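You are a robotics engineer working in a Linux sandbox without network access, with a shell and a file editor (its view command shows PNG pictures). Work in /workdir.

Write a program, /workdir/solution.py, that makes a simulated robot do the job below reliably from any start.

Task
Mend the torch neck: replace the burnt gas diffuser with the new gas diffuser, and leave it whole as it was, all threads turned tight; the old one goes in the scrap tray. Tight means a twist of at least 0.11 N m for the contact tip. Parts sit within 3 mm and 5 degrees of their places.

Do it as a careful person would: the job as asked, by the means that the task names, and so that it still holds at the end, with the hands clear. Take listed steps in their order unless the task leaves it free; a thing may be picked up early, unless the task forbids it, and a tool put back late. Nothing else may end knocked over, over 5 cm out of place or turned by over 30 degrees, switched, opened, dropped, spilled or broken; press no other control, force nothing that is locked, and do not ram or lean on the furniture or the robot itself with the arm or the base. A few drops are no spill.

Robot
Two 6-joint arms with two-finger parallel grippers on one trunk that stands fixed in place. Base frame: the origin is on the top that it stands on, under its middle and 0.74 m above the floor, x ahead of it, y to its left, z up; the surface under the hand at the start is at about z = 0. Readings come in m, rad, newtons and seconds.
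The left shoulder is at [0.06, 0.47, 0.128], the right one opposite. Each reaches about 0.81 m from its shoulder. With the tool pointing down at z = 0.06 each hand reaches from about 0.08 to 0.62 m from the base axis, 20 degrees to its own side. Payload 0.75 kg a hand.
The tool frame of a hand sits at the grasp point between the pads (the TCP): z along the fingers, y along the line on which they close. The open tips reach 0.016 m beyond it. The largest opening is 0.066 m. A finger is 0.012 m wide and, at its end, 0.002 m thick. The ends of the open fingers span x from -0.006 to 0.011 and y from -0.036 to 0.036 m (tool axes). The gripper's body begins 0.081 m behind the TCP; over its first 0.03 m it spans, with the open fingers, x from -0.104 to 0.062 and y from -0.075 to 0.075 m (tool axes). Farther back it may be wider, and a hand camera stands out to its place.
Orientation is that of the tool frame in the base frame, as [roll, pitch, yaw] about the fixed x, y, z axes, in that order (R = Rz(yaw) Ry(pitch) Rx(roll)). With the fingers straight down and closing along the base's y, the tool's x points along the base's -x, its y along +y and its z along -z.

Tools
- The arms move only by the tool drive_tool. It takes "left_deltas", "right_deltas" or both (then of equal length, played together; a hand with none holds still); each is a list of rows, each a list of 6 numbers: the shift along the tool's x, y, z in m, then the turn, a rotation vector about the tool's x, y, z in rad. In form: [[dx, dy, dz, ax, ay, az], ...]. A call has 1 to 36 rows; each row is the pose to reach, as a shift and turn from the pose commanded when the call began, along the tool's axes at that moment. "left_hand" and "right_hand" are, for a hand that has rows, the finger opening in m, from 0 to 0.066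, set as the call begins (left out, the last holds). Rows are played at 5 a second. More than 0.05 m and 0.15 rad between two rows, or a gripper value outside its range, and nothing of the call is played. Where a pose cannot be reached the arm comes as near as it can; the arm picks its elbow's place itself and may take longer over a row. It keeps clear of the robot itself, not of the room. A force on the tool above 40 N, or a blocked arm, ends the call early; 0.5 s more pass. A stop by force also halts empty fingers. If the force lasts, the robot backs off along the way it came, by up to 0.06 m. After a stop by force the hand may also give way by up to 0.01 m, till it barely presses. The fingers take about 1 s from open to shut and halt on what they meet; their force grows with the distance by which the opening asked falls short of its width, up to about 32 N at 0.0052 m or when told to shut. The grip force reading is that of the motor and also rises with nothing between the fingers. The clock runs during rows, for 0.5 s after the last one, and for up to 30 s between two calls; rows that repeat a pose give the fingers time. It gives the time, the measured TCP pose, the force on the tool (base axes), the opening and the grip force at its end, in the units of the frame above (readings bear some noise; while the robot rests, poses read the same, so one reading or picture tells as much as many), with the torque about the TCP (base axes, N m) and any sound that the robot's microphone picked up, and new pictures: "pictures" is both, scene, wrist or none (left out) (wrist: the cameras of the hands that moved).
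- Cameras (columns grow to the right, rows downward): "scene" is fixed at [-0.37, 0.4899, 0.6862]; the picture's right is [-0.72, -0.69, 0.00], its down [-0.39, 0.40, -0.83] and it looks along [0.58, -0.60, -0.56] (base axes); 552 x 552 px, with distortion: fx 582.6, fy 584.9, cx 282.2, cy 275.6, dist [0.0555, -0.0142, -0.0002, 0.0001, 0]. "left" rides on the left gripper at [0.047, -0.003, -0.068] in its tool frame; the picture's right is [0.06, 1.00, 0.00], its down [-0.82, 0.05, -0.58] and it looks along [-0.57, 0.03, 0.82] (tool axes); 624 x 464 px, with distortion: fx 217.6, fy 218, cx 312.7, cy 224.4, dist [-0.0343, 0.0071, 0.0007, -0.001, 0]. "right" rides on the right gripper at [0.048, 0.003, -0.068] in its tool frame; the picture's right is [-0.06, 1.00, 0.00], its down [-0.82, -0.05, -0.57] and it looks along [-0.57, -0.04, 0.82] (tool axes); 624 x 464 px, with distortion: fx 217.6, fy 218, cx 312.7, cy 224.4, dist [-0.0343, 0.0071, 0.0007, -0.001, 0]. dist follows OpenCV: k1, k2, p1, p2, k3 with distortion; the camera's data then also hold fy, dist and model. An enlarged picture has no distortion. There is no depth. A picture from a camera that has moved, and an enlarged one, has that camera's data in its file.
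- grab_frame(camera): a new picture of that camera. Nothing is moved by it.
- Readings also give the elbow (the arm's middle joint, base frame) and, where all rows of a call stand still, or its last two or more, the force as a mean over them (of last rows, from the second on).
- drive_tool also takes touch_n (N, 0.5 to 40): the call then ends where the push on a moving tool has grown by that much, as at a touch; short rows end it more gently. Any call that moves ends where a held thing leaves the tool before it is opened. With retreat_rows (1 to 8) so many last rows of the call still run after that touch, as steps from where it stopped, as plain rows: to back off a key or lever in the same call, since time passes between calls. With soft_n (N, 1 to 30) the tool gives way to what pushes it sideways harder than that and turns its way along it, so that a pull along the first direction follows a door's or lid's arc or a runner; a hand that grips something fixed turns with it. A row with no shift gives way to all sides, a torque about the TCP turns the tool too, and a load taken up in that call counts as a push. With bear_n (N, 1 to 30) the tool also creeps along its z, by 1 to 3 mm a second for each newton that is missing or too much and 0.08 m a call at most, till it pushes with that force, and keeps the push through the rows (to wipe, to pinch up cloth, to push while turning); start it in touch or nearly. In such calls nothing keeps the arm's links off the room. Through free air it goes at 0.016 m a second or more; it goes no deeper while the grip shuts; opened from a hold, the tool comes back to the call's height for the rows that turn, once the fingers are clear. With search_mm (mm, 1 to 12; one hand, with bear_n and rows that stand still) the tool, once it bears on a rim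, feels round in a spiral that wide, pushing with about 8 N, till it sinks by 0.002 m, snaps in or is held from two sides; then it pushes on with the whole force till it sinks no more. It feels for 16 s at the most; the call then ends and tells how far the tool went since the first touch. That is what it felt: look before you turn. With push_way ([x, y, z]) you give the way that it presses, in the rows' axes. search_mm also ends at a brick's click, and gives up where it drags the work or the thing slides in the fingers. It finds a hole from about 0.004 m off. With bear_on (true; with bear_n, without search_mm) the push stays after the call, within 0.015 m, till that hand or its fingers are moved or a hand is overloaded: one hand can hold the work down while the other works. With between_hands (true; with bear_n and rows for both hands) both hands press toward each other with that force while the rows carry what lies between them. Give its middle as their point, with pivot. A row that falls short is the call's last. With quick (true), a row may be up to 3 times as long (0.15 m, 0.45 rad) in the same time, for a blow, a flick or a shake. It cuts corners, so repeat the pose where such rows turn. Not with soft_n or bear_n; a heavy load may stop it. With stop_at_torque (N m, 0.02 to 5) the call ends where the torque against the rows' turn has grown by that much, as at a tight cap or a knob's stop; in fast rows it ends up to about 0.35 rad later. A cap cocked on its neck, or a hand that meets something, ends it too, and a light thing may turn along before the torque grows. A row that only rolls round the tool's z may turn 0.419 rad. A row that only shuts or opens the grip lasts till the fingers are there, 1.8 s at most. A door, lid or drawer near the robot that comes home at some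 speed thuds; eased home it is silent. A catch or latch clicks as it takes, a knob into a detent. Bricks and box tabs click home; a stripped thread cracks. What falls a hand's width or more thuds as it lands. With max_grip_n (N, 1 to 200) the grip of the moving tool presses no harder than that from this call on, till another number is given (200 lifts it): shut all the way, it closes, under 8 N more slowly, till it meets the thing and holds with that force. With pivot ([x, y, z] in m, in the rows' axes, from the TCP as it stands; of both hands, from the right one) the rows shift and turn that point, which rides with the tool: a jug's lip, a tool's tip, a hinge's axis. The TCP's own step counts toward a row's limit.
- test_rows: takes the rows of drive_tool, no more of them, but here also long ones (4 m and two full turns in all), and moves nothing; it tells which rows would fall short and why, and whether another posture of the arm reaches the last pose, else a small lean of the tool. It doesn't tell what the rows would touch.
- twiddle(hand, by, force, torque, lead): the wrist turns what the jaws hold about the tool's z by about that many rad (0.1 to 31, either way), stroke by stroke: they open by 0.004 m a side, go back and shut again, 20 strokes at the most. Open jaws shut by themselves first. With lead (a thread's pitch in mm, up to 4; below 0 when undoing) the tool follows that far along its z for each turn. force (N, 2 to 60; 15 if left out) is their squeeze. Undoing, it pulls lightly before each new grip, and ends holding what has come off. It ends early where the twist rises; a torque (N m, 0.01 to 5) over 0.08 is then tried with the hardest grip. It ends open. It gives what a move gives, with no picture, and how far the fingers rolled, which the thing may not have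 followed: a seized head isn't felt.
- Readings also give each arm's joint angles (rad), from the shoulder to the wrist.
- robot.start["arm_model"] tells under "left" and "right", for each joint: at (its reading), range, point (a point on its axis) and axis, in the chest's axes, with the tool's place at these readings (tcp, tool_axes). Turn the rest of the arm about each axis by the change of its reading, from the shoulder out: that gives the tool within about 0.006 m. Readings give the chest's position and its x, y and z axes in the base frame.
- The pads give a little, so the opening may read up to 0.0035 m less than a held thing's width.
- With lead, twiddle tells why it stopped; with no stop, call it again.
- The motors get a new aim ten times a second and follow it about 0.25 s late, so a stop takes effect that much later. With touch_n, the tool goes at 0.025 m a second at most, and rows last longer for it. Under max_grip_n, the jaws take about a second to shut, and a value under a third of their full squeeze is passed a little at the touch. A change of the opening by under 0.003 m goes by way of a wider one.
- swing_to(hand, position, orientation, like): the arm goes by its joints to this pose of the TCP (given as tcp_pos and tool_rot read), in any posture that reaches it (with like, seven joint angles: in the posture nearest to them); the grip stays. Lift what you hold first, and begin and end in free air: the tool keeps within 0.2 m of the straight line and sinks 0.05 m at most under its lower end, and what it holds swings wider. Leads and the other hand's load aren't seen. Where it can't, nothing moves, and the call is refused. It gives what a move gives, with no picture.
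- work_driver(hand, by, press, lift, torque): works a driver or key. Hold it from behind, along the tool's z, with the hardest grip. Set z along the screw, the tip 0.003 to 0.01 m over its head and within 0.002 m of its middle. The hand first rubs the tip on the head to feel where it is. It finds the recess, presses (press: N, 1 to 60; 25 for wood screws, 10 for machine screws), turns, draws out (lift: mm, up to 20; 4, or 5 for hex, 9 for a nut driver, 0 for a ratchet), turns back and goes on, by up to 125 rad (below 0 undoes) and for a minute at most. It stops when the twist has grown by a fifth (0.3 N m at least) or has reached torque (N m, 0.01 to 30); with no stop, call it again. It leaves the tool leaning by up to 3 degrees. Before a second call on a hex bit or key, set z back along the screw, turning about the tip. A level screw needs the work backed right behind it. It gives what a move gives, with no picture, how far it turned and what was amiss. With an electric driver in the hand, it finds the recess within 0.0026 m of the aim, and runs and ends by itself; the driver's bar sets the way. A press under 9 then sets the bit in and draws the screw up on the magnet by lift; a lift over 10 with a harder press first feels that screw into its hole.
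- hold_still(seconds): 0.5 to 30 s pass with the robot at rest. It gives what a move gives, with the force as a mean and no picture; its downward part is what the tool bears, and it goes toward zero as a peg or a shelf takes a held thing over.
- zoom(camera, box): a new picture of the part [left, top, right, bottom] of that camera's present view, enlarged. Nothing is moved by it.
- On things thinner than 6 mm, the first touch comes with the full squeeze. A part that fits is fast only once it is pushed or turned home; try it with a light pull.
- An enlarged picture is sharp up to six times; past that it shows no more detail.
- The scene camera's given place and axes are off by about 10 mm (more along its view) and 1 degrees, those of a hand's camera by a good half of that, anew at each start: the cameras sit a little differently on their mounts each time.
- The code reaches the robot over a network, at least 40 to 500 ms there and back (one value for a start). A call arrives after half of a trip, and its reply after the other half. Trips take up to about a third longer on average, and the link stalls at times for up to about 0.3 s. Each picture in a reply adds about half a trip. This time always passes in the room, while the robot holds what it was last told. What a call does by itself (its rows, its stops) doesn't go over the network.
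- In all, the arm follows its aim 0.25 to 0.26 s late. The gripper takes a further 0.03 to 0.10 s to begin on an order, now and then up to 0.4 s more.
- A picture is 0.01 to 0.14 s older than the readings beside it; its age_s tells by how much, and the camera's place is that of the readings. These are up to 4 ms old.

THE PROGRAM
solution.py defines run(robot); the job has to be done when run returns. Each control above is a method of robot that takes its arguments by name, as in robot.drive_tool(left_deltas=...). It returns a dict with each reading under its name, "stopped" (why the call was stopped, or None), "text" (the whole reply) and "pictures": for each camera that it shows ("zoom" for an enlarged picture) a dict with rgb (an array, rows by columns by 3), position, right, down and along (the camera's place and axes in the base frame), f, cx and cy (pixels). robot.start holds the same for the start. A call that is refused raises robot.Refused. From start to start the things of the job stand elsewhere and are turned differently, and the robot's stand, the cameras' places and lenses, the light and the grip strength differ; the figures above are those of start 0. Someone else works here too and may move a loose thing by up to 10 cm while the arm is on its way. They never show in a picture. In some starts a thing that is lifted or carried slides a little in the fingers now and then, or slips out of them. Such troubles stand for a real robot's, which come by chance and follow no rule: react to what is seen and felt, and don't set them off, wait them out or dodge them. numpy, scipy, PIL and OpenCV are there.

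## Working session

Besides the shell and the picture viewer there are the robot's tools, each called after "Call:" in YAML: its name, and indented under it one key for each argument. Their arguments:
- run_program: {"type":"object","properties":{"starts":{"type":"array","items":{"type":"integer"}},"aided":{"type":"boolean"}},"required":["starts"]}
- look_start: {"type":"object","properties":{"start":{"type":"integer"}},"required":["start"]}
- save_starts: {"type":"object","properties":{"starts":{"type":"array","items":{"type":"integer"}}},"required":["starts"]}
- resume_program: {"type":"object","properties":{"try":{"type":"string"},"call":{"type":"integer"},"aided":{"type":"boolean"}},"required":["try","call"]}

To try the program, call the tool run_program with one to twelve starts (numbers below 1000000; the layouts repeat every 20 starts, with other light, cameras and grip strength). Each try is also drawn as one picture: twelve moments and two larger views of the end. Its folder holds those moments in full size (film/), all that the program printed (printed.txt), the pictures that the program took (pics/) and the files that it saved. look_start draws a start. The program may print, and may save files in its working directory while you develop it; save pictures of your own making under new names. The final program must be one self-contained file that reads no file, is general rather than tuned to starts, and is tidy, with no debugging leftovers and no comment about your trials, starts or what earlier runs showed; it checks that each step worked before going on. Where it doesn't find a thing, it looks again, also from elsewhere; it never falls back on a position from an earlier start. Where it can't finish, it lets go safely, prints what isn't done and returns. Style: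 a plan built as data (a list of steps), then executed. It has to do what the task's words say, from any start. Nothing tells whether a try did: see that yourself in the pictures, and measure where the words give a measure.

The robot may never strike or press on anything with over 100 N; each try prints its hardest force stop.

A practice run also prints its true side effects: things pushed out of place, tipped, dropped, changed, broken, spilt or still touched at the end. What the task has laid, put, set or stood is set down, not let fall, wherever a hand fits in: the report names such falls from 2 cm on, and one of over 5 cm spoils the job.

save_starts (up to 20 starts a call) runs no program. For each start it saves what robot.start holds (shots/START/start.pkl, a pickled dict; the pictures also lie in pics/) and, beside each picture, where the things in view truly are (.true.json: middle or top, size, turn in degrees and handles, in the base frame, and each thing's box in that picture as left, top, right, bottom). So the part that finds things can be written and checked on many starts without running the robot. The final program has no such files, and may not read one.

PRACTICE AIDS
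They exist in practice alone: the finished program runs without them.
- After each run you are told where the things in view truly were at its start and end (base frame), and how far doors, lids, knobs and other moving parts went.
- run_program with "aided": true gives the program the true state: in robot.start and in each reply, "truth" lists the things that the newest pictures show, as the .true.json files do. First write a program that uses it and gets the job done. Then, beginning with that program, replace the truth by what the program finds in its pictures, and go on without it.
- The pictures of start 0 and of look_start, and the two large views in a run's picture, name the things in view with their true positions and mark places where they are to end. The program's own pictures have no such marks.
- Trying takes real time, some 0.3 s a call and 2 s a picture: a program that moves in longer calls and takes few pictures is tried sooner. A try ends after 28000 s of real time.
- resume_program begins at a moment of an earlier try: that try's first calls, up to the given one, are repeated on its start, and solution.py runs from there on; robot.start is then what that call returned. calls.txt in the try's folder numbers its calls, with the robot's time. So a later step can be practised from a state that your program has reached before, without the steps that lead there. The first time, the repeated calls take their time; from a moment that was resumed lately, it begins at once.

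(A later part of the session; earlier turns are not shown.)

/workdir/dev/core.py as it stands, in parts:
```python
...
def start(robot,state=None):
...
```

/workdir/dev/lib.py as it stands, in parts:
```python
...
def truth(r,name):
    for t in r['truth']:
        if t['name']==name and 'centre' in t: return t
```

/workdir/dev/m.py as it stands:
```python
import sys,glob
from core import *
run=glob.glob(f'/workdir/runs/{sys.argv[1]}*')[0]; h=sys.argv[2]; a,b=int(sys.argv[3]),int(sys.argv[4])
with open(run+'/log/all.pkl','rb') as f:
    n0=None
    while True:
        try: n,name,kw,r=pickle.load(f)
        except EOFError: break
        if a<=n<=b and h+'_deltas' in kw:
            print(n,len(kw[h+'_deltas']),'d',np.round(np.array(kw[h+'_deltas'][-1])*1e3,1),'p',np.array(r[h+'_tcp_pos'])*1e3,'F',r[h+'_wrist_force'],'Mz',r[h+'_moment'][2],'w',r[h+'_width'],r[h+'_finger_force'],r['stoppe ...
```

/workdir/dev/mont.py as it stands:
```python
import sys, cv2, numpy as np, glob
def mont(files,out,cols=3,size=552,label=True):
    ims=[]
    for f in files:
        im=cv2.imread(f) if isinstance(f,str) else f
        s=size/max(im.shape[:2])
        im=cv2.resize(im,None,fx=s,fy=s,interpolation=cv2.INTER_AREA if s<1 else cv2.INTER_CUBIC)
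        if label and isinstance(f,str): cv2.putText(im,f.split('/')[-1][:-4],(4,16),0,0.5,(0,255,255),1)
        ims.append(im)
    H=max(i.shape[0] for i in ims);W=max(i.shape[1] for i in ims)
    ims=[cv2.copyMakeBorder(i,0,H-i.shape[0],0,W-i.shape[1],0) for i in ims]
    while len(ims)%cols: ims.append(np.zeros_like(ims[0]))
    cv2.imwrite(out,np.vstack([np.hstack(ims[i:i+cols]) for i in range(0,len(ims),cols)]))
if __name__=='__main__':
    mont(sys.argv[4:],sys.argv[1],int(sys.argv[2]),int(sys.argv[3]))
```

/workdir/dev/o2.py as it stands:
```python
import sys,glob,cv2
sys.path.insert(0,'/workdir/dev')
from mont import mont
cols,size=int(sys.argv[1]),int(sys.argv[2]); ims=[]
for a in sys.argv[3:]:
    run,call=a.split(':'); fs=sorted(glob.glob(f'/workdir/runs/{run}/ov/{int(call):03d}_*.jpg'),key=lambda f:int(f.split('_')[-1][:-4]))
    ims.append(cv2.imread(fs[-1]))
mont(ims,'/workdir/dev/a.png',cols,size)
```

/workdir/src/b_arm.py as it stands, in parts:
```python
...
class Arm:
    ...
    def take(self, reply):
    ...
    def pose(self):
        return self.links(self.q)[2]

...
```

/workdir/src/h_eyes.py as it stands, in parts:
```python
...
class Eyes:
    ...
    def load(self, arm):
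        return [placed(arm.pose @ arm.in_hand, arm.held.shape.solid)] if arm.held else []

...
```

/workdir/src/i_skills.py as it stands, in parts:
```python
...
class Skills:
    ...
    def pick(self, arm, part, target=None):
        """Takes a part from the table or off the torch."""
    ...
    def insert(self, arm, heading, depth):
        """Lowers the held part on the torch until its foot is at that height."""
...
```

Call:
run_program:
  starts: [37,38,39,40,41,42,43,44,45,46,47,48]

```text
start 37: the program ran to its end; ended at 224 s after 85 calls; force stops 0; side effects: none; picture: runs/053_start37/film.png
truly, at the start (base frame, m): gas diffuser middle [0.163, -0.088, 0.012], turned -88.0 degrees; contact tip middle [0.24, 0.04, 0.187], turned -90.0 degrees; gas shroud middle [0.24, 0.04, 0.171], turned -90.0 degrees; scrap tray top [0.107, 0.151, 0.004], turned -123.0 degrees; leaflet middle [0.48, 0.093, 0.133], turned -106.0 degrees; scrap tray middle [0.107, 0.151, 0.015], turned -123.0 degrees; clipboard middle [0.52, -0.4, 0.009], turned -86.0 degrees; tip block middle [0.244, -0.206, 0.01], turned -98.0 degrees
truly, at the end (base frame, m): gas diffuser middle [0.163, -0.088, 0.012], turned -88.0 degrees; contact tip middle [0.24, 0.04, 0.187], turned -90.0 degrees; gas shroud middle [0.24, 0.04, 0.172], turned -90.0 degrees; scrap tray top [0.107, 0.151, 0.004], turned -123.0 degrees; tip block middle [0.244, -0.206, 0.01], turned -98.0 degrees; clipboard middle [0.52, -0.4, 0.009], turned -86.0 degrees; scrap tray middle [0.107, 0.151, 0.015], turned -123.0 degrees; leaflet middle [0.48, 0.093, 0.133], turned -106.0 degrees
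[36]   STOP right stopped in row 16 (right hand): the held thing left the tool; the commanded pose is now th
[38]  trouble: the shroud has slipped out of the fingers
[47]  trouble: the right camera does not show the torch clearly
[56]  trouble: the right camera does not show the torch clearly
[65]  trouble: the right camera does not show the torch clearly
[74]  trouble: the right camera does not show the torch clearly
[83]  trouble: the right camera does not show the torch clearly
[85]NOT DONE take the shroud off and stand it aside

start 38: the program ran to its end; ended at 866 s after 528 calls; force stops 0; side effects: none; picture: runs/053_start38/film.png
truly, at the start (base frame, m): gas diffuser middle [0.089, -0.117, 0.012], turned -34.0 degrees; gas shroud middle [0.14, -0.06, 0.171], turned -90.0 degrees; scrap tray top [0.036, 0.158, 0.004], turned -83.0 degrees; leaflet middle [0.408, -0.048, 0.133], turned -106.0 degrees; tip block middle [0.081, -0.227, 0.01], turned -110.0 degrees
truly, at the end (base frame, m): gas diffuser middle [0.141, -0.06, 0.162], turned -63.0 degrees; contact tip middle [0.14, -0.06, 0.187], turned 127.0 degrees; gas shroud middle [0.14, -0.06, 0.171], turned 89.0 degrees; burnt gas diffuser middle [0.04, 0.157, 0.016], turned -173.0 degrees; scrap tray top [0.036, 0.157, 0.004], turned -82.0 degrees; clipboard middle [0.42, -0.5, 0.009], turned -86.0 degrees; tip block middle [0.081, -0.227, 0.01], turned -110.0 degrees; scrap tray middle [0.036, 0.157, 0.015], turned -82.0 degrees; leaflet middle [0.408, -0.048, 0.133], turned -106.0 degrees
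[393]   twists 0.15 14 22.7
[466]   twists 0.16 14 23.0
[528]DONE 529 cpu 34

start 39: the program ran to its end; ended at 737 s after 406 calls; force stops 1, the hardest at 40 N; side effects: none; picture: runs/053_start39/film.png
truly, at the start (base frame, m): gas diffuser middle [0.208, -0.043, 0.012], turned -83.0 degrees; contact tip middle [0.34, -0.06, 0.187], turned -90.0 degrees; gas shroud middle [0.34, -0.06, 0.171], turned -90.0 degrees; scrap tray top [0.206, 0.084, 0.004], turned -115.0 degrees; tip block middle [0.319, -0.275, 0.01], turned -81.0 degrees; scrap tray middle [0.206, 0.084, 0.015], turned -115.0 degrees; leaflet middle [0.526, 0.022, 0.133], turned -99.0 degrees
truly, at the end (base frame, m): gas diffuser middle [0.339, -0.06, 0.162], turned -159.0 degrees; contact tip middle [0.34, -0.06, 0.187], turned 101.0 degrees; gas shroud middle [0.34, -0.06, 0.171], turned -74.0 degrees; burnt gas diffuser middle [0.213, 0.078, 0.016], turned -78.0 degrees; scrap tray top [0.206, 0.084, 0.004], turned -115.0 degrees; tip block middle [0.319, -0.275, 0.01], turned -81.0 degrees; scrap tray middle [0.206, 0.084, 0.015], turned -115.0 degrees; clipboard middle [0.62, -0.5, 0.009], turned -86.0 degrees
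[234]   STOP right stopped in row 2 (right hand): the force on the tool passed its limit at 40 N (the reading
[346]   twists 0.19 8 33.5
[406]DONE 407 cpu 26

start 40: the program ran to its end; ended at 783 s after 391 calls; force stops 0; side effects: none; picture: runs/053_start40/film.png
truly, at the start (base frame, m): gas diffuser middle [0.087, 0.031, 0.012], turned 157.0 degrees; contact tip middle [0.19, -0.06, 0.187], turned -90.0 degrees; gas shroud middle [0.19, -0.06, 0.171], turned -90.0 degrees; scrap tray top [0.14, 0.156, 0.004], turned -63.0 degrees; leaflet middle [0.368, -0.056, 0.133], turned -95.0 degrees; scrap tray middle [0.14, 0.156, 0.015], turned -63.0 degrees; clipboard middle [0.47, -0.5, 0.009], turned -86.0 degrees; tip block middle [0.189, -0.285, 0.01], turned -92.0 degrees
truly, at the end (base frame, m): gas diffuser middle [0.19, -0.06, 0.162], turned -162.0 degrees; contact tip middle [0.19, -0.06, 0.187], turned 117.0 degrees; gas shroud middle [0.19, -0.06, 0.171], turned -147.0 degrees; burnt gas diffuser middle [0.146, 0.16, 0.016], turned -168.0 degrees; scrap tray top [0.14, 0.156, 0.004], turned -63.0 degrees; tip block middle [0.189, -0.285, 0.01], turned -92.0 degrees; clipboard middle [0.47, -0.5, 0.009], turned -86.0 degrees; scrap tray middle [0.14, 0.156, 0.015], turned -63.0 degrees; leaflet middle [0.368, -0.056, 0.133], turned -95.0 degrees
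[335]   twists 0.2 6 33.0
[391]DONE 392 cpu 27

start 41: the program ran to its end; ended at 692 s after 383 calls; force stops 0; side effects: none; picture: runs/053_start41/film.png
truly, at the start (base frame, m): gas diffuser middle [0.17, -0.079, 0.012], turned -43.0 degrees; gas shroud middle [0.24, -0.06, 0.171], turned -90.0 degrees; scrap tray top [0.164, 0.15, 0.004], turned -83.0 degrees; clipboard middle [0.52, -0.5, 0.009], turned -86.0 degrees; tip block middle [0.124, -0.232, 0.01], turned -55.0 degrees
truly, at the end (base frame, m): gas diffuser middle [0.24, -0.061, 0.162], turned -91.0 degrees; contact tip middle [0.24, -0.06, 0.187], turned 131.0 degrees; gas shroud middle [0.24, -0.06, 0.171], turned -150.0 degrees; burnt gas diffuser middle [0.16, 0.149, 0.016], turned -8.0 degrees; scrap tray top [0.164, 0.149, 0.004], turned -82.0 degrees; tip block middle [0.124, -0.232, 0.01], turned -55.0 degrees; clipboard middle [0.52, -0.5, 0.009], turned -86.0 degrees; scrap tray middle [0.164, 0.149, 0.015], turned -82.0 degrees
[323]   twists 0.19 7 28.3
[383]DONE 384 cpu 26

start 42: the program ran to its end; ended at 1088 s after 702 calls; force stops 1, the hardest at 40 N; side effects: none; picture: runs/053_start42/film.png
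truly, at the start (base frame, m): gas diffuser middle [0.118, -0.215, 0.012], turned 131.0 degrees; contact tip middle [0.29, -0.01, 0.187], turned -90.0 degrees; gas shroud middle [0.29, -0.01, 0.171], turned -90.0 degrees; scrap tray top [0.254, 0.243, 0.004], turned -106.0 degrees; scrap tray middle [0.254, 0.243, 0.015], turned -106.0 degrees; tip block middle [0.358, -0.241, 0.01], turned -83.0 degrees; leaflet middle [0.544, -0.068, 0.133], turned -88.0 degrees
truly, at the end (base frame, m): gas diffuser middle [0.29, -0.01, 0.162], turned 148.0 degrees; contact tip middle [0.29, -0.01, 0.187], turned 125.0 degrees; gas shroud middle [0.29, -0.01, 0.171], turned -44.0 degrees; burnt gas diffuser middle [0.259, 0.245, 0.016], turned -59.0 degrees; scrap tray top [0.255, 0.242, 0.004], turned -106.0 degrees; scrap tray middle [0.255, 0.242, 0.015], turned -106.0 degrees; tip block middle [0.358, -0.241, 0.01], turned -83.0 degrees; clipboard middle [0.57, -0.45, 0.009], turned -86.0 degrees
[233]  trouble: the thread has not caught
[252]   STOP right stopped in row 2 (right hand): the force on the tool passed its limit at 40 N (the reading
[392]   twists 0.04 14 33.5
[471]   twists 0.16 14 33.3
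[494]   twists 0.19 4 32.8
[520]  trouble: the right camera does not show the torch clearly
[701]  trouble: Matrix is not positive definite
[702]DONE 703 cpu 51

start 43: the program ran to its end; ended at 708 s after 389 calls; force stops 0; side effects: none; picture: runs/053_start43/film.png
truly, at the start (base frame, m): gas diffuser middle [0.195, -0.118, 0.012], turned -118.0 degrees; contact tip middle [0.24, -0.06, 0.187], turned -90.0 degrees; gas shroud middle [0.24, -0.06, 0.171], turned -90.0 degrees; scrap tray top [0.234, 0.196, 0.004], turned -97.0 degrees; leaflet middle [0.427, -0.129, 0.133], turned -89.0 degrees; tip block middle [0.061, -0.279, 0.01], turned -114.0 degrees
truly, at the end (base frame, m): gas diffuser middle [0.24, -0.061, 0.162], turned -168.0 degrees; contact tip middle [0.24, -0.06, 0.187], turned 132.0 degrees; gas shroud middle [0.24, -0.06, 0.171], turned -150.0 degrees; burnt gas diffuser middle [0.232, 0.194, 0.016], turned -40.0 degrees; scrap tray top [0.234, 0.195, 0.004], turned -97.0 degrees; scrap tray middle [0.234, 0.195, 0.015], turned -97.0 degrees; clipboard middle [0.52, -0.5, 0.009], turned -86.0 degrees; tip block middle [0.061, -0.279, 0.01], turned -114.0 degrees; leaflet middle [0.427, -0.129, 0.133], turned -89.0 degrees
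[161]  trouble: the new diffuser is not where it was
[331]   twists 0.19 7 33.4
[389]DONE 390 cpu 32

start 44: the program ran to its end; ended at 817 s after 479 calls; force stops 0; side effects: none; picture: runs/053_start44/film.png
truly, at the start (base frame, m): gas diffuser middle [0.167, -0.071, 0.012], turned 136.0 degrees; contact tip middle [0.19, 0.04, 0.187], turned -90.0 degrees; gas shroud middle [0.19, 0.04, 0.171], turned -90.0 degrees; scrap tray top [0.074, 0.166, 0.004], turned -130.0 degrees; clipboard middle [0.47, -0.4, 0.009], turned -86.0 degrees; scrap tray middle [0.074, 0.166, 0.015], turned -130.0 degrees
truly, at the end (base frame, m): contact tip middle [0.19, 0.04, 0.187], turned 129.0 degrees; gas shroud middle [0.19, 0.039, 0.171], turned -121.0 degrees; burnt gas diffuser middle [0.071, 0.168, 0.016], turned -9.0 degrees; scrap tray top [0.074, 0.164, 0.004], turned -130.0 degrees; clipboard middle [0.47, -0.4, 0.009], turned -86.0 degrees; scrap tray middle [0.074, 0.164, 0.015], turned -130.0 degrees; tip block middle [0.068, -0.115, 0.01], turned -63.0 degrees
[362]   twists 0.17 14 25.9
[385]   twists 0.21 4 26.0
[479]DONE 480 cpu 30

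start 45: the program ran to its end; ended at 1009 s after 528 calls; force stops 0; side effects: none; picture: runs/053_start45/film.png
truly, at the start (base frame, m): gas diffuser middle [0.019, -0.242, 0.012], turned -170.0 degrees; gas shroud middle [0.09, -0.06, 0.171], turned -90.0 degrees; scrap tray top [0.052, 0.17, 0.004], turned -98.0 degrees; clipboard middle [0.37, -0.5, 0.009], turned -86.0 degrees; tip block middle [0.064, -0.341, 0.01], turned -96.0 degrees
truly, at the end (base frame, m): gas diffuser middle [0.09, -0.061, 0.162], turned 96.0 degrees; contact tip middle [0.09, -0.06, 0.187], turned 130.0 degrees; gas shroud middle [0.09, -0.06, 0.171], turned -76.0 degrees; burnt gas diffuser middle [0.055, 0.171, 0.016], turned -8.0 degrees; scrap tray top [0.052, 0.169, 0.004], turned -98.0 degrees; clipboard middle [0.37, -0.5, 0.009], turned -86.0 degrees; tip block middle [0.064, -0.341, 0.01], turned -96.0 degrees; scrap tray middle [0.052, 0.169, 0.015], turned -98.0 degrees; leaflet middle [0.326, 0.033, 0.133], turned -104.0 degrees
[398]   twists 0.13 14 20.8
[471]   twists 0.14 14 21.1
[528]DONE 529 cpu 31

start 46: the program ran to its end; ended at 836 s after 541 calls; force stops 0; side effects: none; picture: runs/053_start46/film.png
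truly, at the start (base frame, m): gas diffuser middle [0.185, -0.097, 0.012], turned -70.0 degrees; gas shroud middle [0.19, -0.01, 0.171], turned -90.0 degrees; scrap tray top [0.089, 0.209, 0.004], turned -59.0 degrees; leaflet middle [0.417, -0.001, 0.133], turned -103.0 degrees; clipboard middle [0.47, -0.45, 0.009], turned -86.0 degrees; tip block middle [0.136, -0.289, 0.01], turned -75.0 degrees; scrap tray middle [0.089, 0.209, 0.015], turned -59.0 degrees
truly, at the end (base frame, m): gas diffuser middle [0.19, -0.011, 0.162], turned -148.0 degrees; contact tip middle [0.19, -0.01, 0.187], turned 128.0 degrees; gas shroud middle [0.19, -0.01, 0.171], turned 44.0 degrees; burnt gas diffuser middle [0.09, 0.203, 0.016], turned -164.0 degrees; scrap tray top [0.089, 0.208, 0.004], turned -59.0 degrees; tip block middle [0.136, -0.289, 0.01], turned -75.0 degrees; clipboard middle [0.47, -0.45, 0.009], turned -86.0 degrees; scrap tray middle [0.089, 0.208, 0.015], turned -59.0 degrees; leaflet middle [0.417, -0.001, 0.133], turned -103.0 degrees
[398]   twists 0.17 14 20.8
[472]   twists 0.18 14 20.8
[541]DONE 542 cpu 31

start 47: the program ran to its end; ended at 810 s after 433 calls; force stops 0; side effects: none; picture: runs/053_start47/film.png
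truly, at the start (base frame, m): gas diffuser middle [0.301, 0.107, 0.012], turned -116.0 degrees; contact tip middle [0.24, 0.04, 0.187], turned -90.0 degrees; gas shroud middle [0.24, 0.04, 0.171], turned -90.0 degrees; scrap tray top [0.148, 0.288, 0.004], turned -101.0 degrees; scrap tray middle [0.148, 0.288, 0.015], turned -101.0 degrees; leaflet middle [0.469, 0.087, 0.133], turned -78.0 degrees; clipboard middle [0.52, -0.4, 0.009], turned -86.0 degrees
truly, at the end (base frame, m): contact tip middle [0.24, 0.04, 0.187], turned 117.0 degrees; gas shroud middle [0.24, 0.04, 0.171], turned 89.0 degrees; burnt gas diffuser middle [0.153, 0.289, 0.016], turned -131.0 degrees; scrap tray top [0.148, 0.288, 0.004], turned -101.0 degrees; scrap tray middle [0.148, 0.288, 0.015], turned -101.0 degrees; clipboard middle [0.52, -0.4, 0.009], turned -86.0 degrees; tip block middle [0.222, -0.108, 0.01], turned -81.0 degrees; leaflet middle [0.469, 0.087, 0.133], turned -78.0 degrees
[335]   twists 0.21 5 32.8
[433]DONE 434 cpu 34

start 48: the program ran to its end; ended at 980 s after 505 calls; force stops 0; side effects: none; picture: runs/053_start48/film.png
truly, at the start (base frame, m): gas diffuser middle [0.12, -0.065, 0.012], turned -33.0 degrees; contact tip middle [0.14, -0.01, 0.187], turned -90.0 degrees; gas shroud middle [0.14, -0.01, 0.171], turned -90.0 degrees; scrap tray top [0.08, 0.194, 0.004], turned -86.0 degrees; leaflet middle [0.379, 0.101, 0.133], turned -90.0 degrees; clipboard middle [0.42, -0.45, 0.009], turned -86.0 degrees; scrap tray middle [0.08, 0.194, 0.015], turned -86.0 degrees
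truly, at the end (base frame, m): gas diffuser middle [0.14, -0.011, 0.162], turned -3.0 degrees; contact tip middle [0.14, -0.01, 0.187], turned 126.0 degrees; gas shroud middle [0.14, -0.01, 0.172], turned -94.0 degrees; burnt gas diffuser middle [0.077, 0.191, 0.016], turned 169.0 degrees; scrap tray top [0.08, 0.194, 0.004], turned -86.0 degrees; clipboard middle [0.42, -0.45, 0.009], turned -86.0 degrees; scrap tray middle [0.08, 0.194, 0.015], turned -86.0 degrees; tip block middle [0.085, -0.172, 0.01], turned -53.0 degrees; leaflet middle [0.379, 0.101, 0.133], turned -90.0 degrees
[402]   twists 0.17 14 26.1
[445]   twists 0.19 8 26.1
[505]DONE 506 cpu 32
```

```bash
cd /workdir && sed -n '/== 1/,$p' runs/053_start37/dbg.txt | cut -c1-130 | head -16; echo; sed -n '/== 7/,/== 8/p' runs/053_start48/dbg.txt | cut -c1-130; echo; sed -n '/== 6/,$p' runs/053_start42/dbg.txt | grep -v ' grip ' | cut -c1-130
```

```text
== 1 take the shroud off and stand it aside (call 21, cpu 5)
  [26] fix r sup 0.46/260 x -4.5 -31.1 4.4 -0.9 -0.1 1.0
  [28] fix r sup 0.90/268 x -6.7 -32.9 8.0 -0.7 0.6 2.4
  [32] fix r sup 0.78/158 x -2.2 -0.9 1.6 0.3 0.3 -0.1
   heard pop
   STOP right stopped in row 16 (right hand): the held thing left the tool; the commanded pose is now th
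  trouble: the shroud has slipped out of the fingers
  [45] fix r sup 0.30/299 x 0.6 -0.4 3.8 -0.8 0.2 -0.7
  [47] fix r sup 0.31/302 x -8.0 3.2 -15.7 1.0 1.7 -0.6
  trouble: the right camera does not show the torch clearly
  [54] fix r sup 0.24/281 x -0.0 3.1 -9.7 2.0 0.5 -1.6
  [56] fix r sup 0.31/298 x -3.1 -1.1 -31.7 0.3 -1.8 -1.2
  trouble: the right camera does not show the torch clearly
  [63] fix r sup 0.32/281 x 1.5 2.1 -0.9 1.6 -1.4 -0.7
  [65] fix r sup 0.31/289 x 1.2 2.1 -0.3 2.0 -1.3 -0.1
  trouble: the right camera does not show the torch clearly

== 7 put the shroud on (call 450, cpu 29)
  [456] sight shroud l sup 0.96/121 x -7.3 -2.0 -0.6 -0.8 -0.1 -0.0
  [459] sight shroud l sup 0.87/134 x 0.6 1.6 -0.5 0.5 -0.3 -0.0
  [468] grip l sup 0.88/118 x 0.3 -1.9 0.4 0.3 0.3 0.0
  [471] grip l sup 0.85/119 x -0.7 0.8 -0.2 0.0 0.0 -0.0
  [473] fix l sup 0.84/190 x -2.3 0.0 0.6 0.1 1.0 0.3
  [478] grip l sup 0.85/119 x 0.3 -0.3 -0.5 -0.0 0.2 0.0
  [479] fix l sup 0.85/32 x 0.4 0.6 -0.7 0.0 0.1 -0.0
   foot [  0.597  -0.204 175.793] [-0.4 -1.1  4.4]
   heard snap
  [497] grip l sup 0.83/120 x 0.1 0.3 -0.1 0.3 2.0 -0.0
  [498] fix l sup 0.80/32 x 1.0 0.5 0.1 -0.0 0.0 0.0
   foot [ -0.232   0.367 132.199] [-4.1  7.5 12.4]
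   heard pop
  [502] fix l sup 0.98/99 x -1.9 -0.7 -0.6 0.0 -0.5 -0.0
  [503] on torch shroud l sup 0.98/98 x 0.1 0.0 0.1 -0.0 -0.0 0.0
== 8 see the burnt diffuser into the scrap tray (call 503, cpu 32)

== 6 screw the contact tip in tight (call 208, cpu 15)
  [215] fix r sup 0.69/369 x -0.2 0.4 0.1 0.1 0.1 -0.3
  [219] fix r sup 0.66/116 x -0.0 -0.4 -0.1 -0.2 -0.1 0.1
   foot [ -1.819   1.283 181.95 ] [13.1 27.5  8.6]
  [227] fix r sup 0.72/92 x -0.2 0.2 -0.8 0.0 0.1 0.0
   foot [ -0.406  -0.4   171.341] [14.3 27.5  9.7]
   turn 1.5707963267948966 0.08 None 0.0127
   pulled [-2.167 -2.119  7.097] 0.0127 [-10.9 -21.8 -12.3] None
  [232] fix r sup 0.69/126 x 0.5 -0.4 0.3 -0.2 -0.8 -0.3
   foot [ -3.523  -5.286 180.968] [-11.7 -22.9 -11.4]
  trouble: the thread has not caught
  [237] fix r sup 0.74/389 x 0.3 -0.7 0.1 -0.6 0.1 0.2
  [241] fix r sup 0.65/117 x -0.1 0.1 -0.0 0.0 -0.3 0.0
   foot [ -1.424   0.33  181.597] [13.5 26.4  9.9]
  [250] fix r sup 0.82/81 x -0.8 0.1 -0.3 -0.1 0.4 0.1
   foot [ -0.216  -0.001 170.294] [ 4.8 12.7 18.7]
   turn 1.5707963267948966 0.08 None 0.0127
   STOP right stopped in row 2 (right hand): the force on the tool passed its limit at 40 N (the reading
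   pulled [0.008 0.065 0.039] 0.0127 [2.6 3.7 3.2] stopped in row 2 (right hand): the force on the tool passed its limit at 40 N (
  [259] fix r sup 0.76/537 x -0.6 -0.8 0.6 -0.7 -0.2 -0.2
  [260] on torch tip r sup 0.87/121 x 0.0 -0.1 -0.3 -0.0 -0.0 0.1
  [262] fix r sup 0.86/269 x -0.5 -0.2 -0.1 -0.5 0.4 -0.0
  [264] fix r sup 0.85/268 x -0.2 0.0 0.2 0.0 0.0 0.0
   turn 4.1887902047863905 0.08 None 0.0127
   turned 4.180502088132802 tip at 0.1696145369422415
   turn 4.1887902047863905 0.08 None 0.0127
   turned 4.179711417915573 tip at 0.16878300977616786
   turn 4.1887902047863905 0.08 None 0.0127
   turned 4.181737880391948 tip at 0.1679510794581941
   turn 4.1887902047863905 0.08 None 0.0127
   turned 4.1821345307427285 tip at 0.16711907022914033
   turn 4.1887902047863905 0.08 None 0.0127
   turned 4.178422288048944 tip at 0.1662877995273049
   turn 4.1887902047863905 0.08 stopped in row 20 (right hand): the torque grew by the amount asked; the commanded pose is now the
  [320] fix r sup 0.81/229 x 0.1 -0.5 -0.2 -0.6 -0.1 0.1
  [321] on torch tip r sup 0.86/101 x -0.2 0.1 -0.1 0.0 0.0 0.8
   turned 2.1383474496325365 tip at 0.16574703182947498
   twists 0.04 14 33.5
   all [ 0.     0.008 -0.025 -0.013 -0.007 -0.022 -0.     0.008 -0.013  0.002 -0.023  0.024 -0.013  0.037] friction 0.049
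   turned 0.6455035182118021 tip at 0.1656186129848417
   turn 4.1887902047863905 0.08 stopped in row 2 (right hand): the torque grew by the amount asked; the commanded pose is now the 
  [402] fix r sup 0.88/223 x -0.5 -0.3 -0.0 -0.6 0.4 -0.1
  [403] on torch tip r sup 0.92/101 x 0.1 -0.1 -0.1 -0.0 -0.0 0.0
   turned 0.04307743079775195 tip at 0.16546489254653646
   twists 0.16 14 33.3
   all [0.    0.051 0.083 0.084 0.108 0.095 0.141 0.153 0.147 0.154 0.134 0.165 0.161 0.141] friction 0.049
  [474] fix r sup 0.80/228 x 0.0 -0.2 -0.1 -0.1 -0.2 -0.1
  [475] on torch tip r sup 0.91/95 x 0.1 -0.2 -0.2 -0.0 0.0 4.4
   turned 0.33389918602504265 tip at 0.16520665643611251
   twists 0.19 4 32.8
   all [0.    0.129 0.179 0.193] friction 0.049
  [497] fix r sup 0.76/244 x -0.1 -0.1 -0.3 0.0 0.1 0.0
  [498] on torch tip r sup 0.93/101 x 0.2 -0.0 -0.0 -0.0 -0.0 5.9
   turned 0.13530968830525025 tip at 0.16513376403615232
== 7 put the shroud on (call 499, cpu 26)
  [505] sight shroud r sup 0.98/109 x -5.1 1.5 0.9 0.4 0.7 0.0
  [509] sight shroud r sup 0.86/152 x -0.1 -1.3 -0.3 -0.3 -0.1 -0.0
  [518] fix r sup 0.21/152 x -0.3 3.4 -1.2 -0.4 0.1 0.5
  [520] fix r sup 0.21/172 x -0.9 2.9 1.1 -0.8 1.1 0.4
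  trouble: the right camera does not show the torch clearly
  [524] fix r sup 0.77/231 x -3.3 -1.5 -1.4 0.3 0.2 0.2
  [528] fix r sup 0.58/52 x -0.1 -0.3 -0.3 0.0 0.2 -0.0
   foot [  1.527   0.89  182.42 ] [1.6 1.5 5. ]
  [535] fix r sup 0.64/45 x 0.5 -0.3 -0.0 -0.0 -0.1 0.0
   foot [ -1.268   1.123 173.274] [ 3.4  4.1 11.2]
  [560] fix r sup 0.54/48 x 1.6 -0.5 -0.0 0.1 0.0 0.1
   foot [ -0.976  -1.045 132.012] [ 1.3 -0.7  9.8]
  trouble: Matrix is not positive definite
== 8 see the burnt diffuser into the scrap tray (call 701, cpu 51)
== 9 take the hands clear (call 701, cpu 51)
DONE 703 cpu 51
```

```bash
cd /workdir/dev && python m.py 053_start37 right 28 40 | cut -c1-220; for d in ../runs/05[23]_*; do echo -n "$(basename $d) "; sed -n '/== 7/,/== 8/p' $d/dbg.txt | grep -c 'heard snap'; done | tr '\n' ' '
```

```text
29 4 d [ -8.1 -28.    6.2  -7.5   4.3  28.8] p [239.8  27.9 273.4] F [-5.1, -12.2, -5.3] Mz -0.04 w 0.045 0.0  
30 2 d [ 4.3 -3.4  3.3  0.3 11.4  2.8] p [243.1  27.1 272.7] F [-0.7, 0.5, 4.1] Mz -0.07 w 0.045 0.0  
31 10 d [57.2 -6.2 60.9 10.4 -1.4 14.5] p [244.2  26.1 189.9] F [0.1, 1.4, 6.5] Mz -0.07 w 0.045 0.0  
33 2 d [-5.5 -0.4 -1.2  5.9 -4.2 -0.4] p [247.   26.7 189.4] F [-4.4, -13.6, -3.1] Mz 0.08 w 0.045 0.1  
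34 3 d [12.5 -0.7 10.   3.1 15.4 -2.3] p [246.5  26.3 177.5] F [1.0, 1.4, 6.4] Mz -0.1 w 0.045 0.1  
35 1 d [0. 0. 0. 0. 0. 0.] p [247.3  26.1 177. ] F [-0.6, -3.9, 5.0] Mz 0.07 w 0.0262 32.2  
36 21 d [-77.7   4.5 -88.1 -19.4 -39.7  -1.7] p [246.1  26.3 249.4] F [2.1, 3.7, 5.3] Mz -0.04 w 0.0 23.3 stopped in row 16 (right hand): the held thing left the tool; the commanded pose is now the measured one heard: po
stopped in row 16 (right hand): the held thing left the tool; the com
37 1 d [0. 0. 0. 0. 0. 0.] p [246.   26.8 247.1] F [1.0, 1.3, 1.8] Mz 0.03 w 0.045 0.0  
38 4 d [-23.7   2.2 -26.7 -11.8 -24.    0.1] p [245.8  27.4 269.2] F [-0.9, -1.2, -8.4] Mz 0.03 w 0.045 0.1  
39 36 d [ 290.4 -282.7 -144.8  369.7  614.5  644.8] p [ 326.6 -379.8  164.5] F [10.5, 4.5, 1.2] Mz -0.02 w 0.045 0.1  
40 8 d [ 58.4 -36.8  13.1 -22.2 128.2 138.7] p [ 283.3 -432.7  147.6] F [9.6, 2.7, 0.6] Mz 0.0 w 0.045 0.1  
052_start22 1 052_start24 1 052_start25 1 052_start28 1 052_start29 1 052_start30 1 052_start31 1 052_start32 1 052_start33 1 052_start34 1 052_start35 1 052_start36 1 053_start37 0 053_start38 1 053_start39 1 053_start40 1 053_start41 1 053_start42 0 053_start43 1 053_start44 1 053_start45 1 053_start46 1 053_start47 1 053_start48 1 
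```

```bash
cd /workdir/dev && python m.py 053_start48 left 493 501 | cut -c1-200; python m.py 053_start42 right 548 701 | cut -c1-150 | awk 'NR<22 || NR%12==0'; python - <<'E'
import pickle
with open('/workdir/runs/053_start42/log/all.pkl','rb') as f:
    while True:
        try: n,name,kw,r=pickle.load(f)
        except EOFError: break
        if 'heard' in r.get('text','') or r.get('heard'): print(n,name,r.get('heard'),[l for l in r['text'].split('\n') if 'heard' in l])
E
tail -12 /workdir/runs/053_start42/dbg.txt | cut -c1-150; python o2.py 4 400 053_start42:517 053_start42:518 053_start42:528 053_start42:560 2>&1 | tail -1; ls /workdir/runs/053_start42/ov | tail -18 | tr '\n' ' '
```

```text
493 2 d [ 1.9 -0.5  2.4 -3.3  2.7  7.7] p [132.3  -5.6 182.4] F [0.3, 7.9, 2.8] Mz -0.09 w 0.0262 26.2  
494 2 d [ 1.5  0.   1.  -0.2  1.2  0.8] p [132.1  -6.  182.3] F [-1.2, 1.8, 7.4] Mz 0.1 w 0.0262 25.9  
495 2 d [1.5 0.1 1.4 0.  0.1 0. ] p [132.5  -6.6 182.1] F [-1.4, 3.2, 9.6] Mz 0.2 w 0.0262 26.2  
496 2 d [ 1.5  0.1  1.4  0.   0.1 -0. ] p [131.8  -6.1 181.3] F [-4.1, 7.5, 12.4] Mz 0.33 w 0.0262 25.7  heard: snap
499 2 d [-15.8   0.2 -16.    8.9 -35.8  -9.3] p [132.3  -6.1 182.3] F [2.0, 1.6, -6.7] Mz -0.15 w 0.0262 26.0  heard: pop
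500 1 d [0. 0. 0. 0. 0. 0.] p [132.3  -6.2 182.8] F [-0.4, -1.8, -4.7] Mz 0.15 w 0.0451 0.1  
501 11 d [-73.7  -1.1 -71.4  -0.7 -12.   -0.8] p [132.9  -4.6 282.6] F [0.5, -1.1, -7.6] Mz -0.17 w 0.0451 0.1  
548 2 d [ 1.3  0.6  1.5 -0.2  2.1 -4.3] p [288.3 -11.2 200. ] F [2.6, 0.4, 5.5] Mz 0.24 w 0.0255 33.1  
549 2 d [ 0.9  0.1  1.1 -0.8 -1.1  5.3] p [288.2 -11.  198.6] F [2.0, 1.2, 5.9] Mz 0.21 w 0.0255 33.3  
550 2 d [ 1.  -0.   1.  -0.1 -0.   3.2] p [288.2 -11.2 197.9] F [2.8, 0.6, 8.0] Mz 0.25 w 0.0255 32.8  
551 2 d [ 1.5 -0.   1.4 -0.   0.1 -0. ] p [288.3 -10.7 197.4] F [2.5, 1.1, 8.3] Mz 0.24 w 0.0255 32.7  
552 2 d [ 1.5 -0.   1.4 -0.   0.  -0. ] p [288.1 -11.  195.2] F [2.1, 2.0, 5.4] Mz 0.23 w 0.0255 32.9  
553 2 d [-0.2 -0.  -0.  -0.6  0.5 -3. ] p [287.8 -10.7 192.3] F [3.3, 0.8, 4.7] Mz 0.2 w 0.0255 32.9  
554 2 d [ 2.5 -0.7  2.1  7.1  3.4 -7.7] p [288.7 -10.9 188.6] F [-0.5, -0.7, 2.5] Mz 0.03 w 0.0255 32.6  
555 2 d [ 2.3  0.4  2.4 -1.3  2.1  6.1] p [287.9 -10.8 185.8] F [1.7, 1.5, 4.1] Mz 0.26 w 0.0255 32.8  
556 2 d [ 2.5 -0.7  2.2  1.4 -1.9 -2.4] p [288.1 -11.  182. ] F [2.0, 0.3, 4.8] Mz 0.25 w 0.0255 33.5  
557 2 d [ 2.3 -0.2  2.5 -3.2 -2.3  2. ] p [287.8 -10.3 181.5] F [1.1, 0.1, 8.6] Mz 0.25 w 0.0255 32.1  
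558 2 d [ 1.5 -0.   1.4  0.1  0.1  0. ] p [288.1 -10.3 181.3] F [1.3, -0.7, 9.8] Mz 0.28 w 0.0255 32.9  
561 2 d [-2.4  2.3 -1.  -4.2 -7.9 -5.4] p [287.8 -10.9 180.3] F [3.4, -1.8, 9.5] Mz 0.22 w 0.0255 33.2  
562 2 d [ 0.1  0.3  0.2  0.1 -1.3 -1.1] p [287.8 -10.9 180.3] F [4.0, -3.5, 11.7] Mz 0.32 w 0.0255 32.9  
563 2 d [ 1.5 -0.   1.4  0.1  0.1  0. ] p [287.8 -10.9 180.3] F [5.1, -2.0, 12.8] Mz 0.33 w 0.0255 33.4  
564 2 d [ 1.5 -0.   1.4  0.   0.   0. ] p [287.7 -10.9 180.2] F [4.5, -3.6, 14.0] Mz 0.3 w 0.0255 33.1  
565 2 d [ 1.5 -0.   1.4  0.1  0.   0. ] p [287.7 -10.9 180.2] F [3.6, -4.2, 14.2] Mz 0.31 w 0.0255 33.1  
566 2 d [ -6.5   0.9  -7.2   5.  -18.2  -2.5] p [287.7 -11.  180.2] F [7.0, 3.3, 8.0] Mz 0.28 w 0.0255 32.6  
567 2 d [ 1.5 -0.   1.3  0.   0.1  0. ] p [287.7 -11.  180.2] F [5.2, -0.6, 10.0] Mz 0.24 w 0.0255 32.7  
568 2 d [ 1.5 -0.   1.3  0.1  0.1  0. ] p [287.7 -11.  180.1] F [3.5, -2.1, 10.2] Mz 0.29 w 0.0255 32.7  
569 2 d [ 1.5 -0.   1.3  0.1  0.1  0. ] p [287.6 -11.  180.1] F [7.5, 0.1, 12.3] Mz 0.32 w 0.0255 33.0  
570 2 d [ 1.5 -0.   1.3  0.   0.1 -0. ] p [287.6 -11.  180. ] F [6.4, -1.2, 13.0] Mz 0.31 w 0.0255 32.9  
573 2 d [ 1.5 -0.   1.3  0.   0.1  0. ] p [287.5 -11.  179.9] F [2.8, -8.2, 17.1] Mz 0.33 w 0.0255 32.5  
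585 2 d [ 1.6  0.   1.2  0.   0.1 -0. ] p [287.4 -11.  179.6] F [4.5, -2.1, 12.5] Mz 0.26 w 0.0255 33.1  
597 2 d [ 1.6 -0.   1.3  0.1  0.1  0. ] p [287.5 -10.3 178.8] F [4.0, -1.0, 5.5] Mz 0.26 w 0.0255 32.9  
609 2 d [ 1.5 -0.   1.3 -0.  -0.1  0. ] p [287.2  -9.1 178. ] F [0.6, 0.9, -0.2] Mz -0.21 w 0.0255 32.9  
621 4 d [-15.8  -0.5 -11.8  -4.4   7.9   4.6] p [287.3  -8.5 176.8] F [-2.4, 2.7, -6.3] Mz -0.36 w 0.0255 33.4  
633 2 d [ 1.6  0.   1.2 -0.   0.1 -0. ] p [286.9  -7.6 175.5] F [0.3, -7.2, 18.0] Mz 0.31 w 0.0255 32.7  
645 2 d [ 1.6  0.   1.2 -0.   0.  -0. ] p [286.9  -7.2 174.7] F [3.1, -2.6, 17.9] Mz 0.35 w 0.0255 32.7  
657 2 d [ 1.6  0.   1.2 -0.   0.1 -0. ] p [287.2  -7.2 173.7] F [2.4, -2.0, 14.8] Mz 0.29 w 0.0255 32.9  
669 2 d [ 1.6  0.   1.2 -0.   0.  -0. ] p [287.2  -7.6 173.2] F [5.0, -0.5, 14.9] Mz 0.34 w 0.0255 32.8  
681 2 d [1.6 0.  1.3 0.  0.  0. ] p [287.   -7.5 172.1] F [1.5, -3.0, 12.7] Mz 0.1 w 0.0255 32.6  
693 2 d [ 1.6  0.   1.3 -0.1 -0.  -0. ] p [287.1  -7.1 171. ] F [2.8, -0.2, 13.5] Mz 0.31 w 0.0255 33.3  
36 drive_tool pop ['heard: pop']
  [528] fix r sup 0.58/52 x -0.1 -0.3 -0.3 0.0 0.2 -0.0
   foot [  1.527   0.89  182.42 ] [1.6 1.5 5. ]
  [534] grip r sup 0.86/121 x 0.1 -0.0 0.1 0.2 1.0 -0.0
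  [535] fix r sup 0.64/45 x 0.5 -0.3 -0.0 -0.0 -0.1 0.0
   foot [ -1.268   1.123 173.274] [ 3.4  4.1 11.2]
  [559] grip r sup 0.83/122 x -1.8 0.2 -1.0 -0.2 1.8 0.0
  [560] fix r sup 0.54/48 x 1.6 -0.5 -0.0 0.1 0.0 0.1
   foot [ -0.976  -1.045 132.012] [ 1.3 -0.7  9.8]
  trouble: Matrix is not positive definite
== 8 see the burnt diffuser into the scrap tray (call 701, cpu 51)
== 9 take the hands clear (call 701, cpu 51)
DONE 703 cpu 51
IndexError: list index out of range
474_60.jpg 475_61.jpg 497_62.jpg 498_63.jpg 505_64.jpg 509_65.jpg 514_66.jpg 516_67.jpg 518_68.jpg 520_69.jpg 522_70.jpg 524_71.jpg 527_72.jpg 528_73.jpg 534_74.jpg 535_75.jpg 559_76.jpg 560_77.jpg 
```

```bash
cd /workdir/dev && python o2.py 4 400 053_start42:516 053_start42:518 053_start42:524 053_start42:528 053_start42:535 053_start42:559 053_start42:560 053_start48:498; tail -8 ../runs/053_start42/calls.txt; python m.py 053_start42 right 694 703 | cut -c1-170
cat > ../solution.py <<'E'
import sys; sys.path.insert(0,'/workdir/dev')
from core import *
def run(robot):
    job=start(robot,'/workdir/runs/053_start42/p9.pkl')
    def show():
        r=robot.grab_frame(camera='scene'); print(truth(r,'gas shroud'))
    show()
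    arm=job.arms[1]; arm.take(robot.hold_still(seconds=0.5)); sh=job.world.parts['shroud']
    print(sh.mounted, sh.pose[:3,3])
    job.pick(arm,sh); show()
E
```

```text
695 1057.8 s drive_tool
696 1058.8 s drive_tool
697 1059.9 s drive_tool
698 1061.2 s drive_tool
699 1063.2 s drive_tool
700 1066.2 s drive_tool
701 1066.4 s zoom
702 1087.5 s drive_tool
694 2 d [ 1.6  0.   1.3 -0.1  0.  -0. ] p [287.1  -7.1 170.9] F [3.1, -2.7, 15.2] Mz 0.32 w 0.0255 32.8  
695 2 d [ 1.6  0.   1.2 -0.1  0.  -0. ] p [287.1  -6.9 170.6] F [2.1, -4.2, 16.3] Mz 0.32 w 0.0255 32.8  
696 2 d [ 1.6  0.   1.2 -0.1  0.  -0. ] p [287.3  -6.5 170.2] F [2.0, -4.2, 17.4] Mz 0.35 w 0.0255 32.8  
697 2 d [ 1.6  0.   1.2 -0.1 -0.  -0.1] p [287.3  -6.3 169.9] F [0.4, -4.5, 18.2] Mz 0.35 w 0.0255 33.0  
698 3 d [-27.2  -0.7 -19.5  19.4 -67.8 -15.4] p [287.3  -6.3 169.9] F [-3.0, -2.6, -4.7] Mz -0.3 w 0.0255 33.0  
699 1 d [0. 0. 0. 0. 0. 0.] p [286.9  -6.4 169.9] F [-2.4, -1.9, -1.6] Mz -0.26 w 0.0445 0.1  
700 12 d [-81.    2.1 -65.7   8.6  -9.   -8.3] p [285.3 -11.  268.9] F [-0.8, -0.2, -8.7] Mz -0.21 w 0.0445 0.0  
702 35 d [ 357.8   15.4 -255.6  684.8  809.1 1281.5] p [ 265.2 -424.5  141.9] F [10.4, 3.3, 2.2] Mz -0.03 w 0.0445 0.0  
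```

View /workdir/dev/a.png

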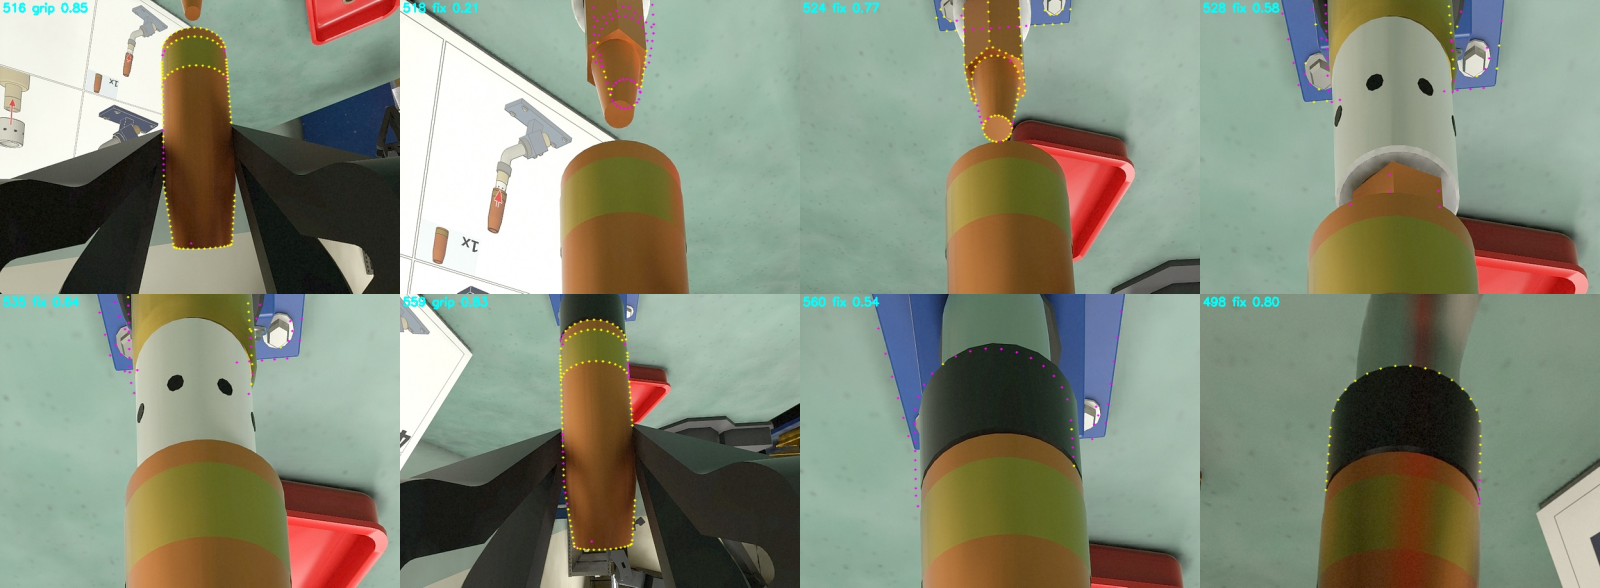

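Call:
resume_program:
  try: "053_start42"
  call: 701
  aided: true

```text
start 42: the program ran to its end; ended at 1115 s after 17 calls; force stops 1, the hardest at 40 N; side effects: tn shroud is still touched; picture: runs/054_start42/film.png
truly, at the start (base frame, m): gas diffuser middle [0.118, -0.215, 0.012], turned 131.0 degrees; contact tip middle [0.29, -0.01, 0.187], turned -90.0 degrees; gas shroud middle [0.29, -0.01, 0.171], turned -90.0 degrees; scrap tray top [0.254, 0.243, 0.004], turned -106.0 degrees; scrap tray middle [0.254, 0.243, 0.015], turned -106.0 degrees; tip block middle [0.358, -0.241, 0.01], turned -83.0 degrees; leaflet middle [0.544, -0.068, 0.133], turned -88.0 degrees
truly, at the end (base frame, m): gas diffuser middle [0.29, -0.01, 0.162], turned 148.0 degrees; contact tip middle [0.29, -0.01, 0.187], turned 125.0 degrees; gas shroud middle [0.285, -0.012, 0.249], turned -42.0 degrees; burnt gas diffuser middle [0.259, 0.245, 0.016], turned -59.0 degrees; scrap tray top [0.255, 0.242, 0.004], turned -106.0 degrees; scrap tray middle [0.255, 0.242, 0.015], turned -106.0 degrees; leaflet middle [0.544, -0.068, 0.133], turned -88.0 degrees; tip block middle [0.358, -0.241, 0.01], turned -83.0 degrees
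{'name': 'gas shroud', 'centre': [0.29, -0.01, 0.171], 'size': [0.027, 0.027, 0.078], 'yaw': -44.0, 'tilt': 0, 'foot_top_z': [0.132, 0.21]}
True [ 0.297 -0.011  0.132]
  [705] fix r sup 0.61/115 x 1.1 4.6 -0.8 0.2 0.1 0.7
  [708] fix r sup 0.78/107 x 1.7 0.4 -1.7 0.0 -0.1 -0.0
   heard pop
  [715] grip r sup 0.56/20 x 1.0 0.0 -4.0 0.1 -2.4 0.0
  [715] grip r sup 0.58/21 x 1.5 0.1 -4.1 0.1 -1.7 0.0
{'name': 'gas shroud', 'centre': [0.285, -0.012, 0.249], 'size': [0.027, 0.027, 0.078], 'yaw': -42.0, 'tilt': 2, 'foot_top_z': [0.209, 0.288]}
```

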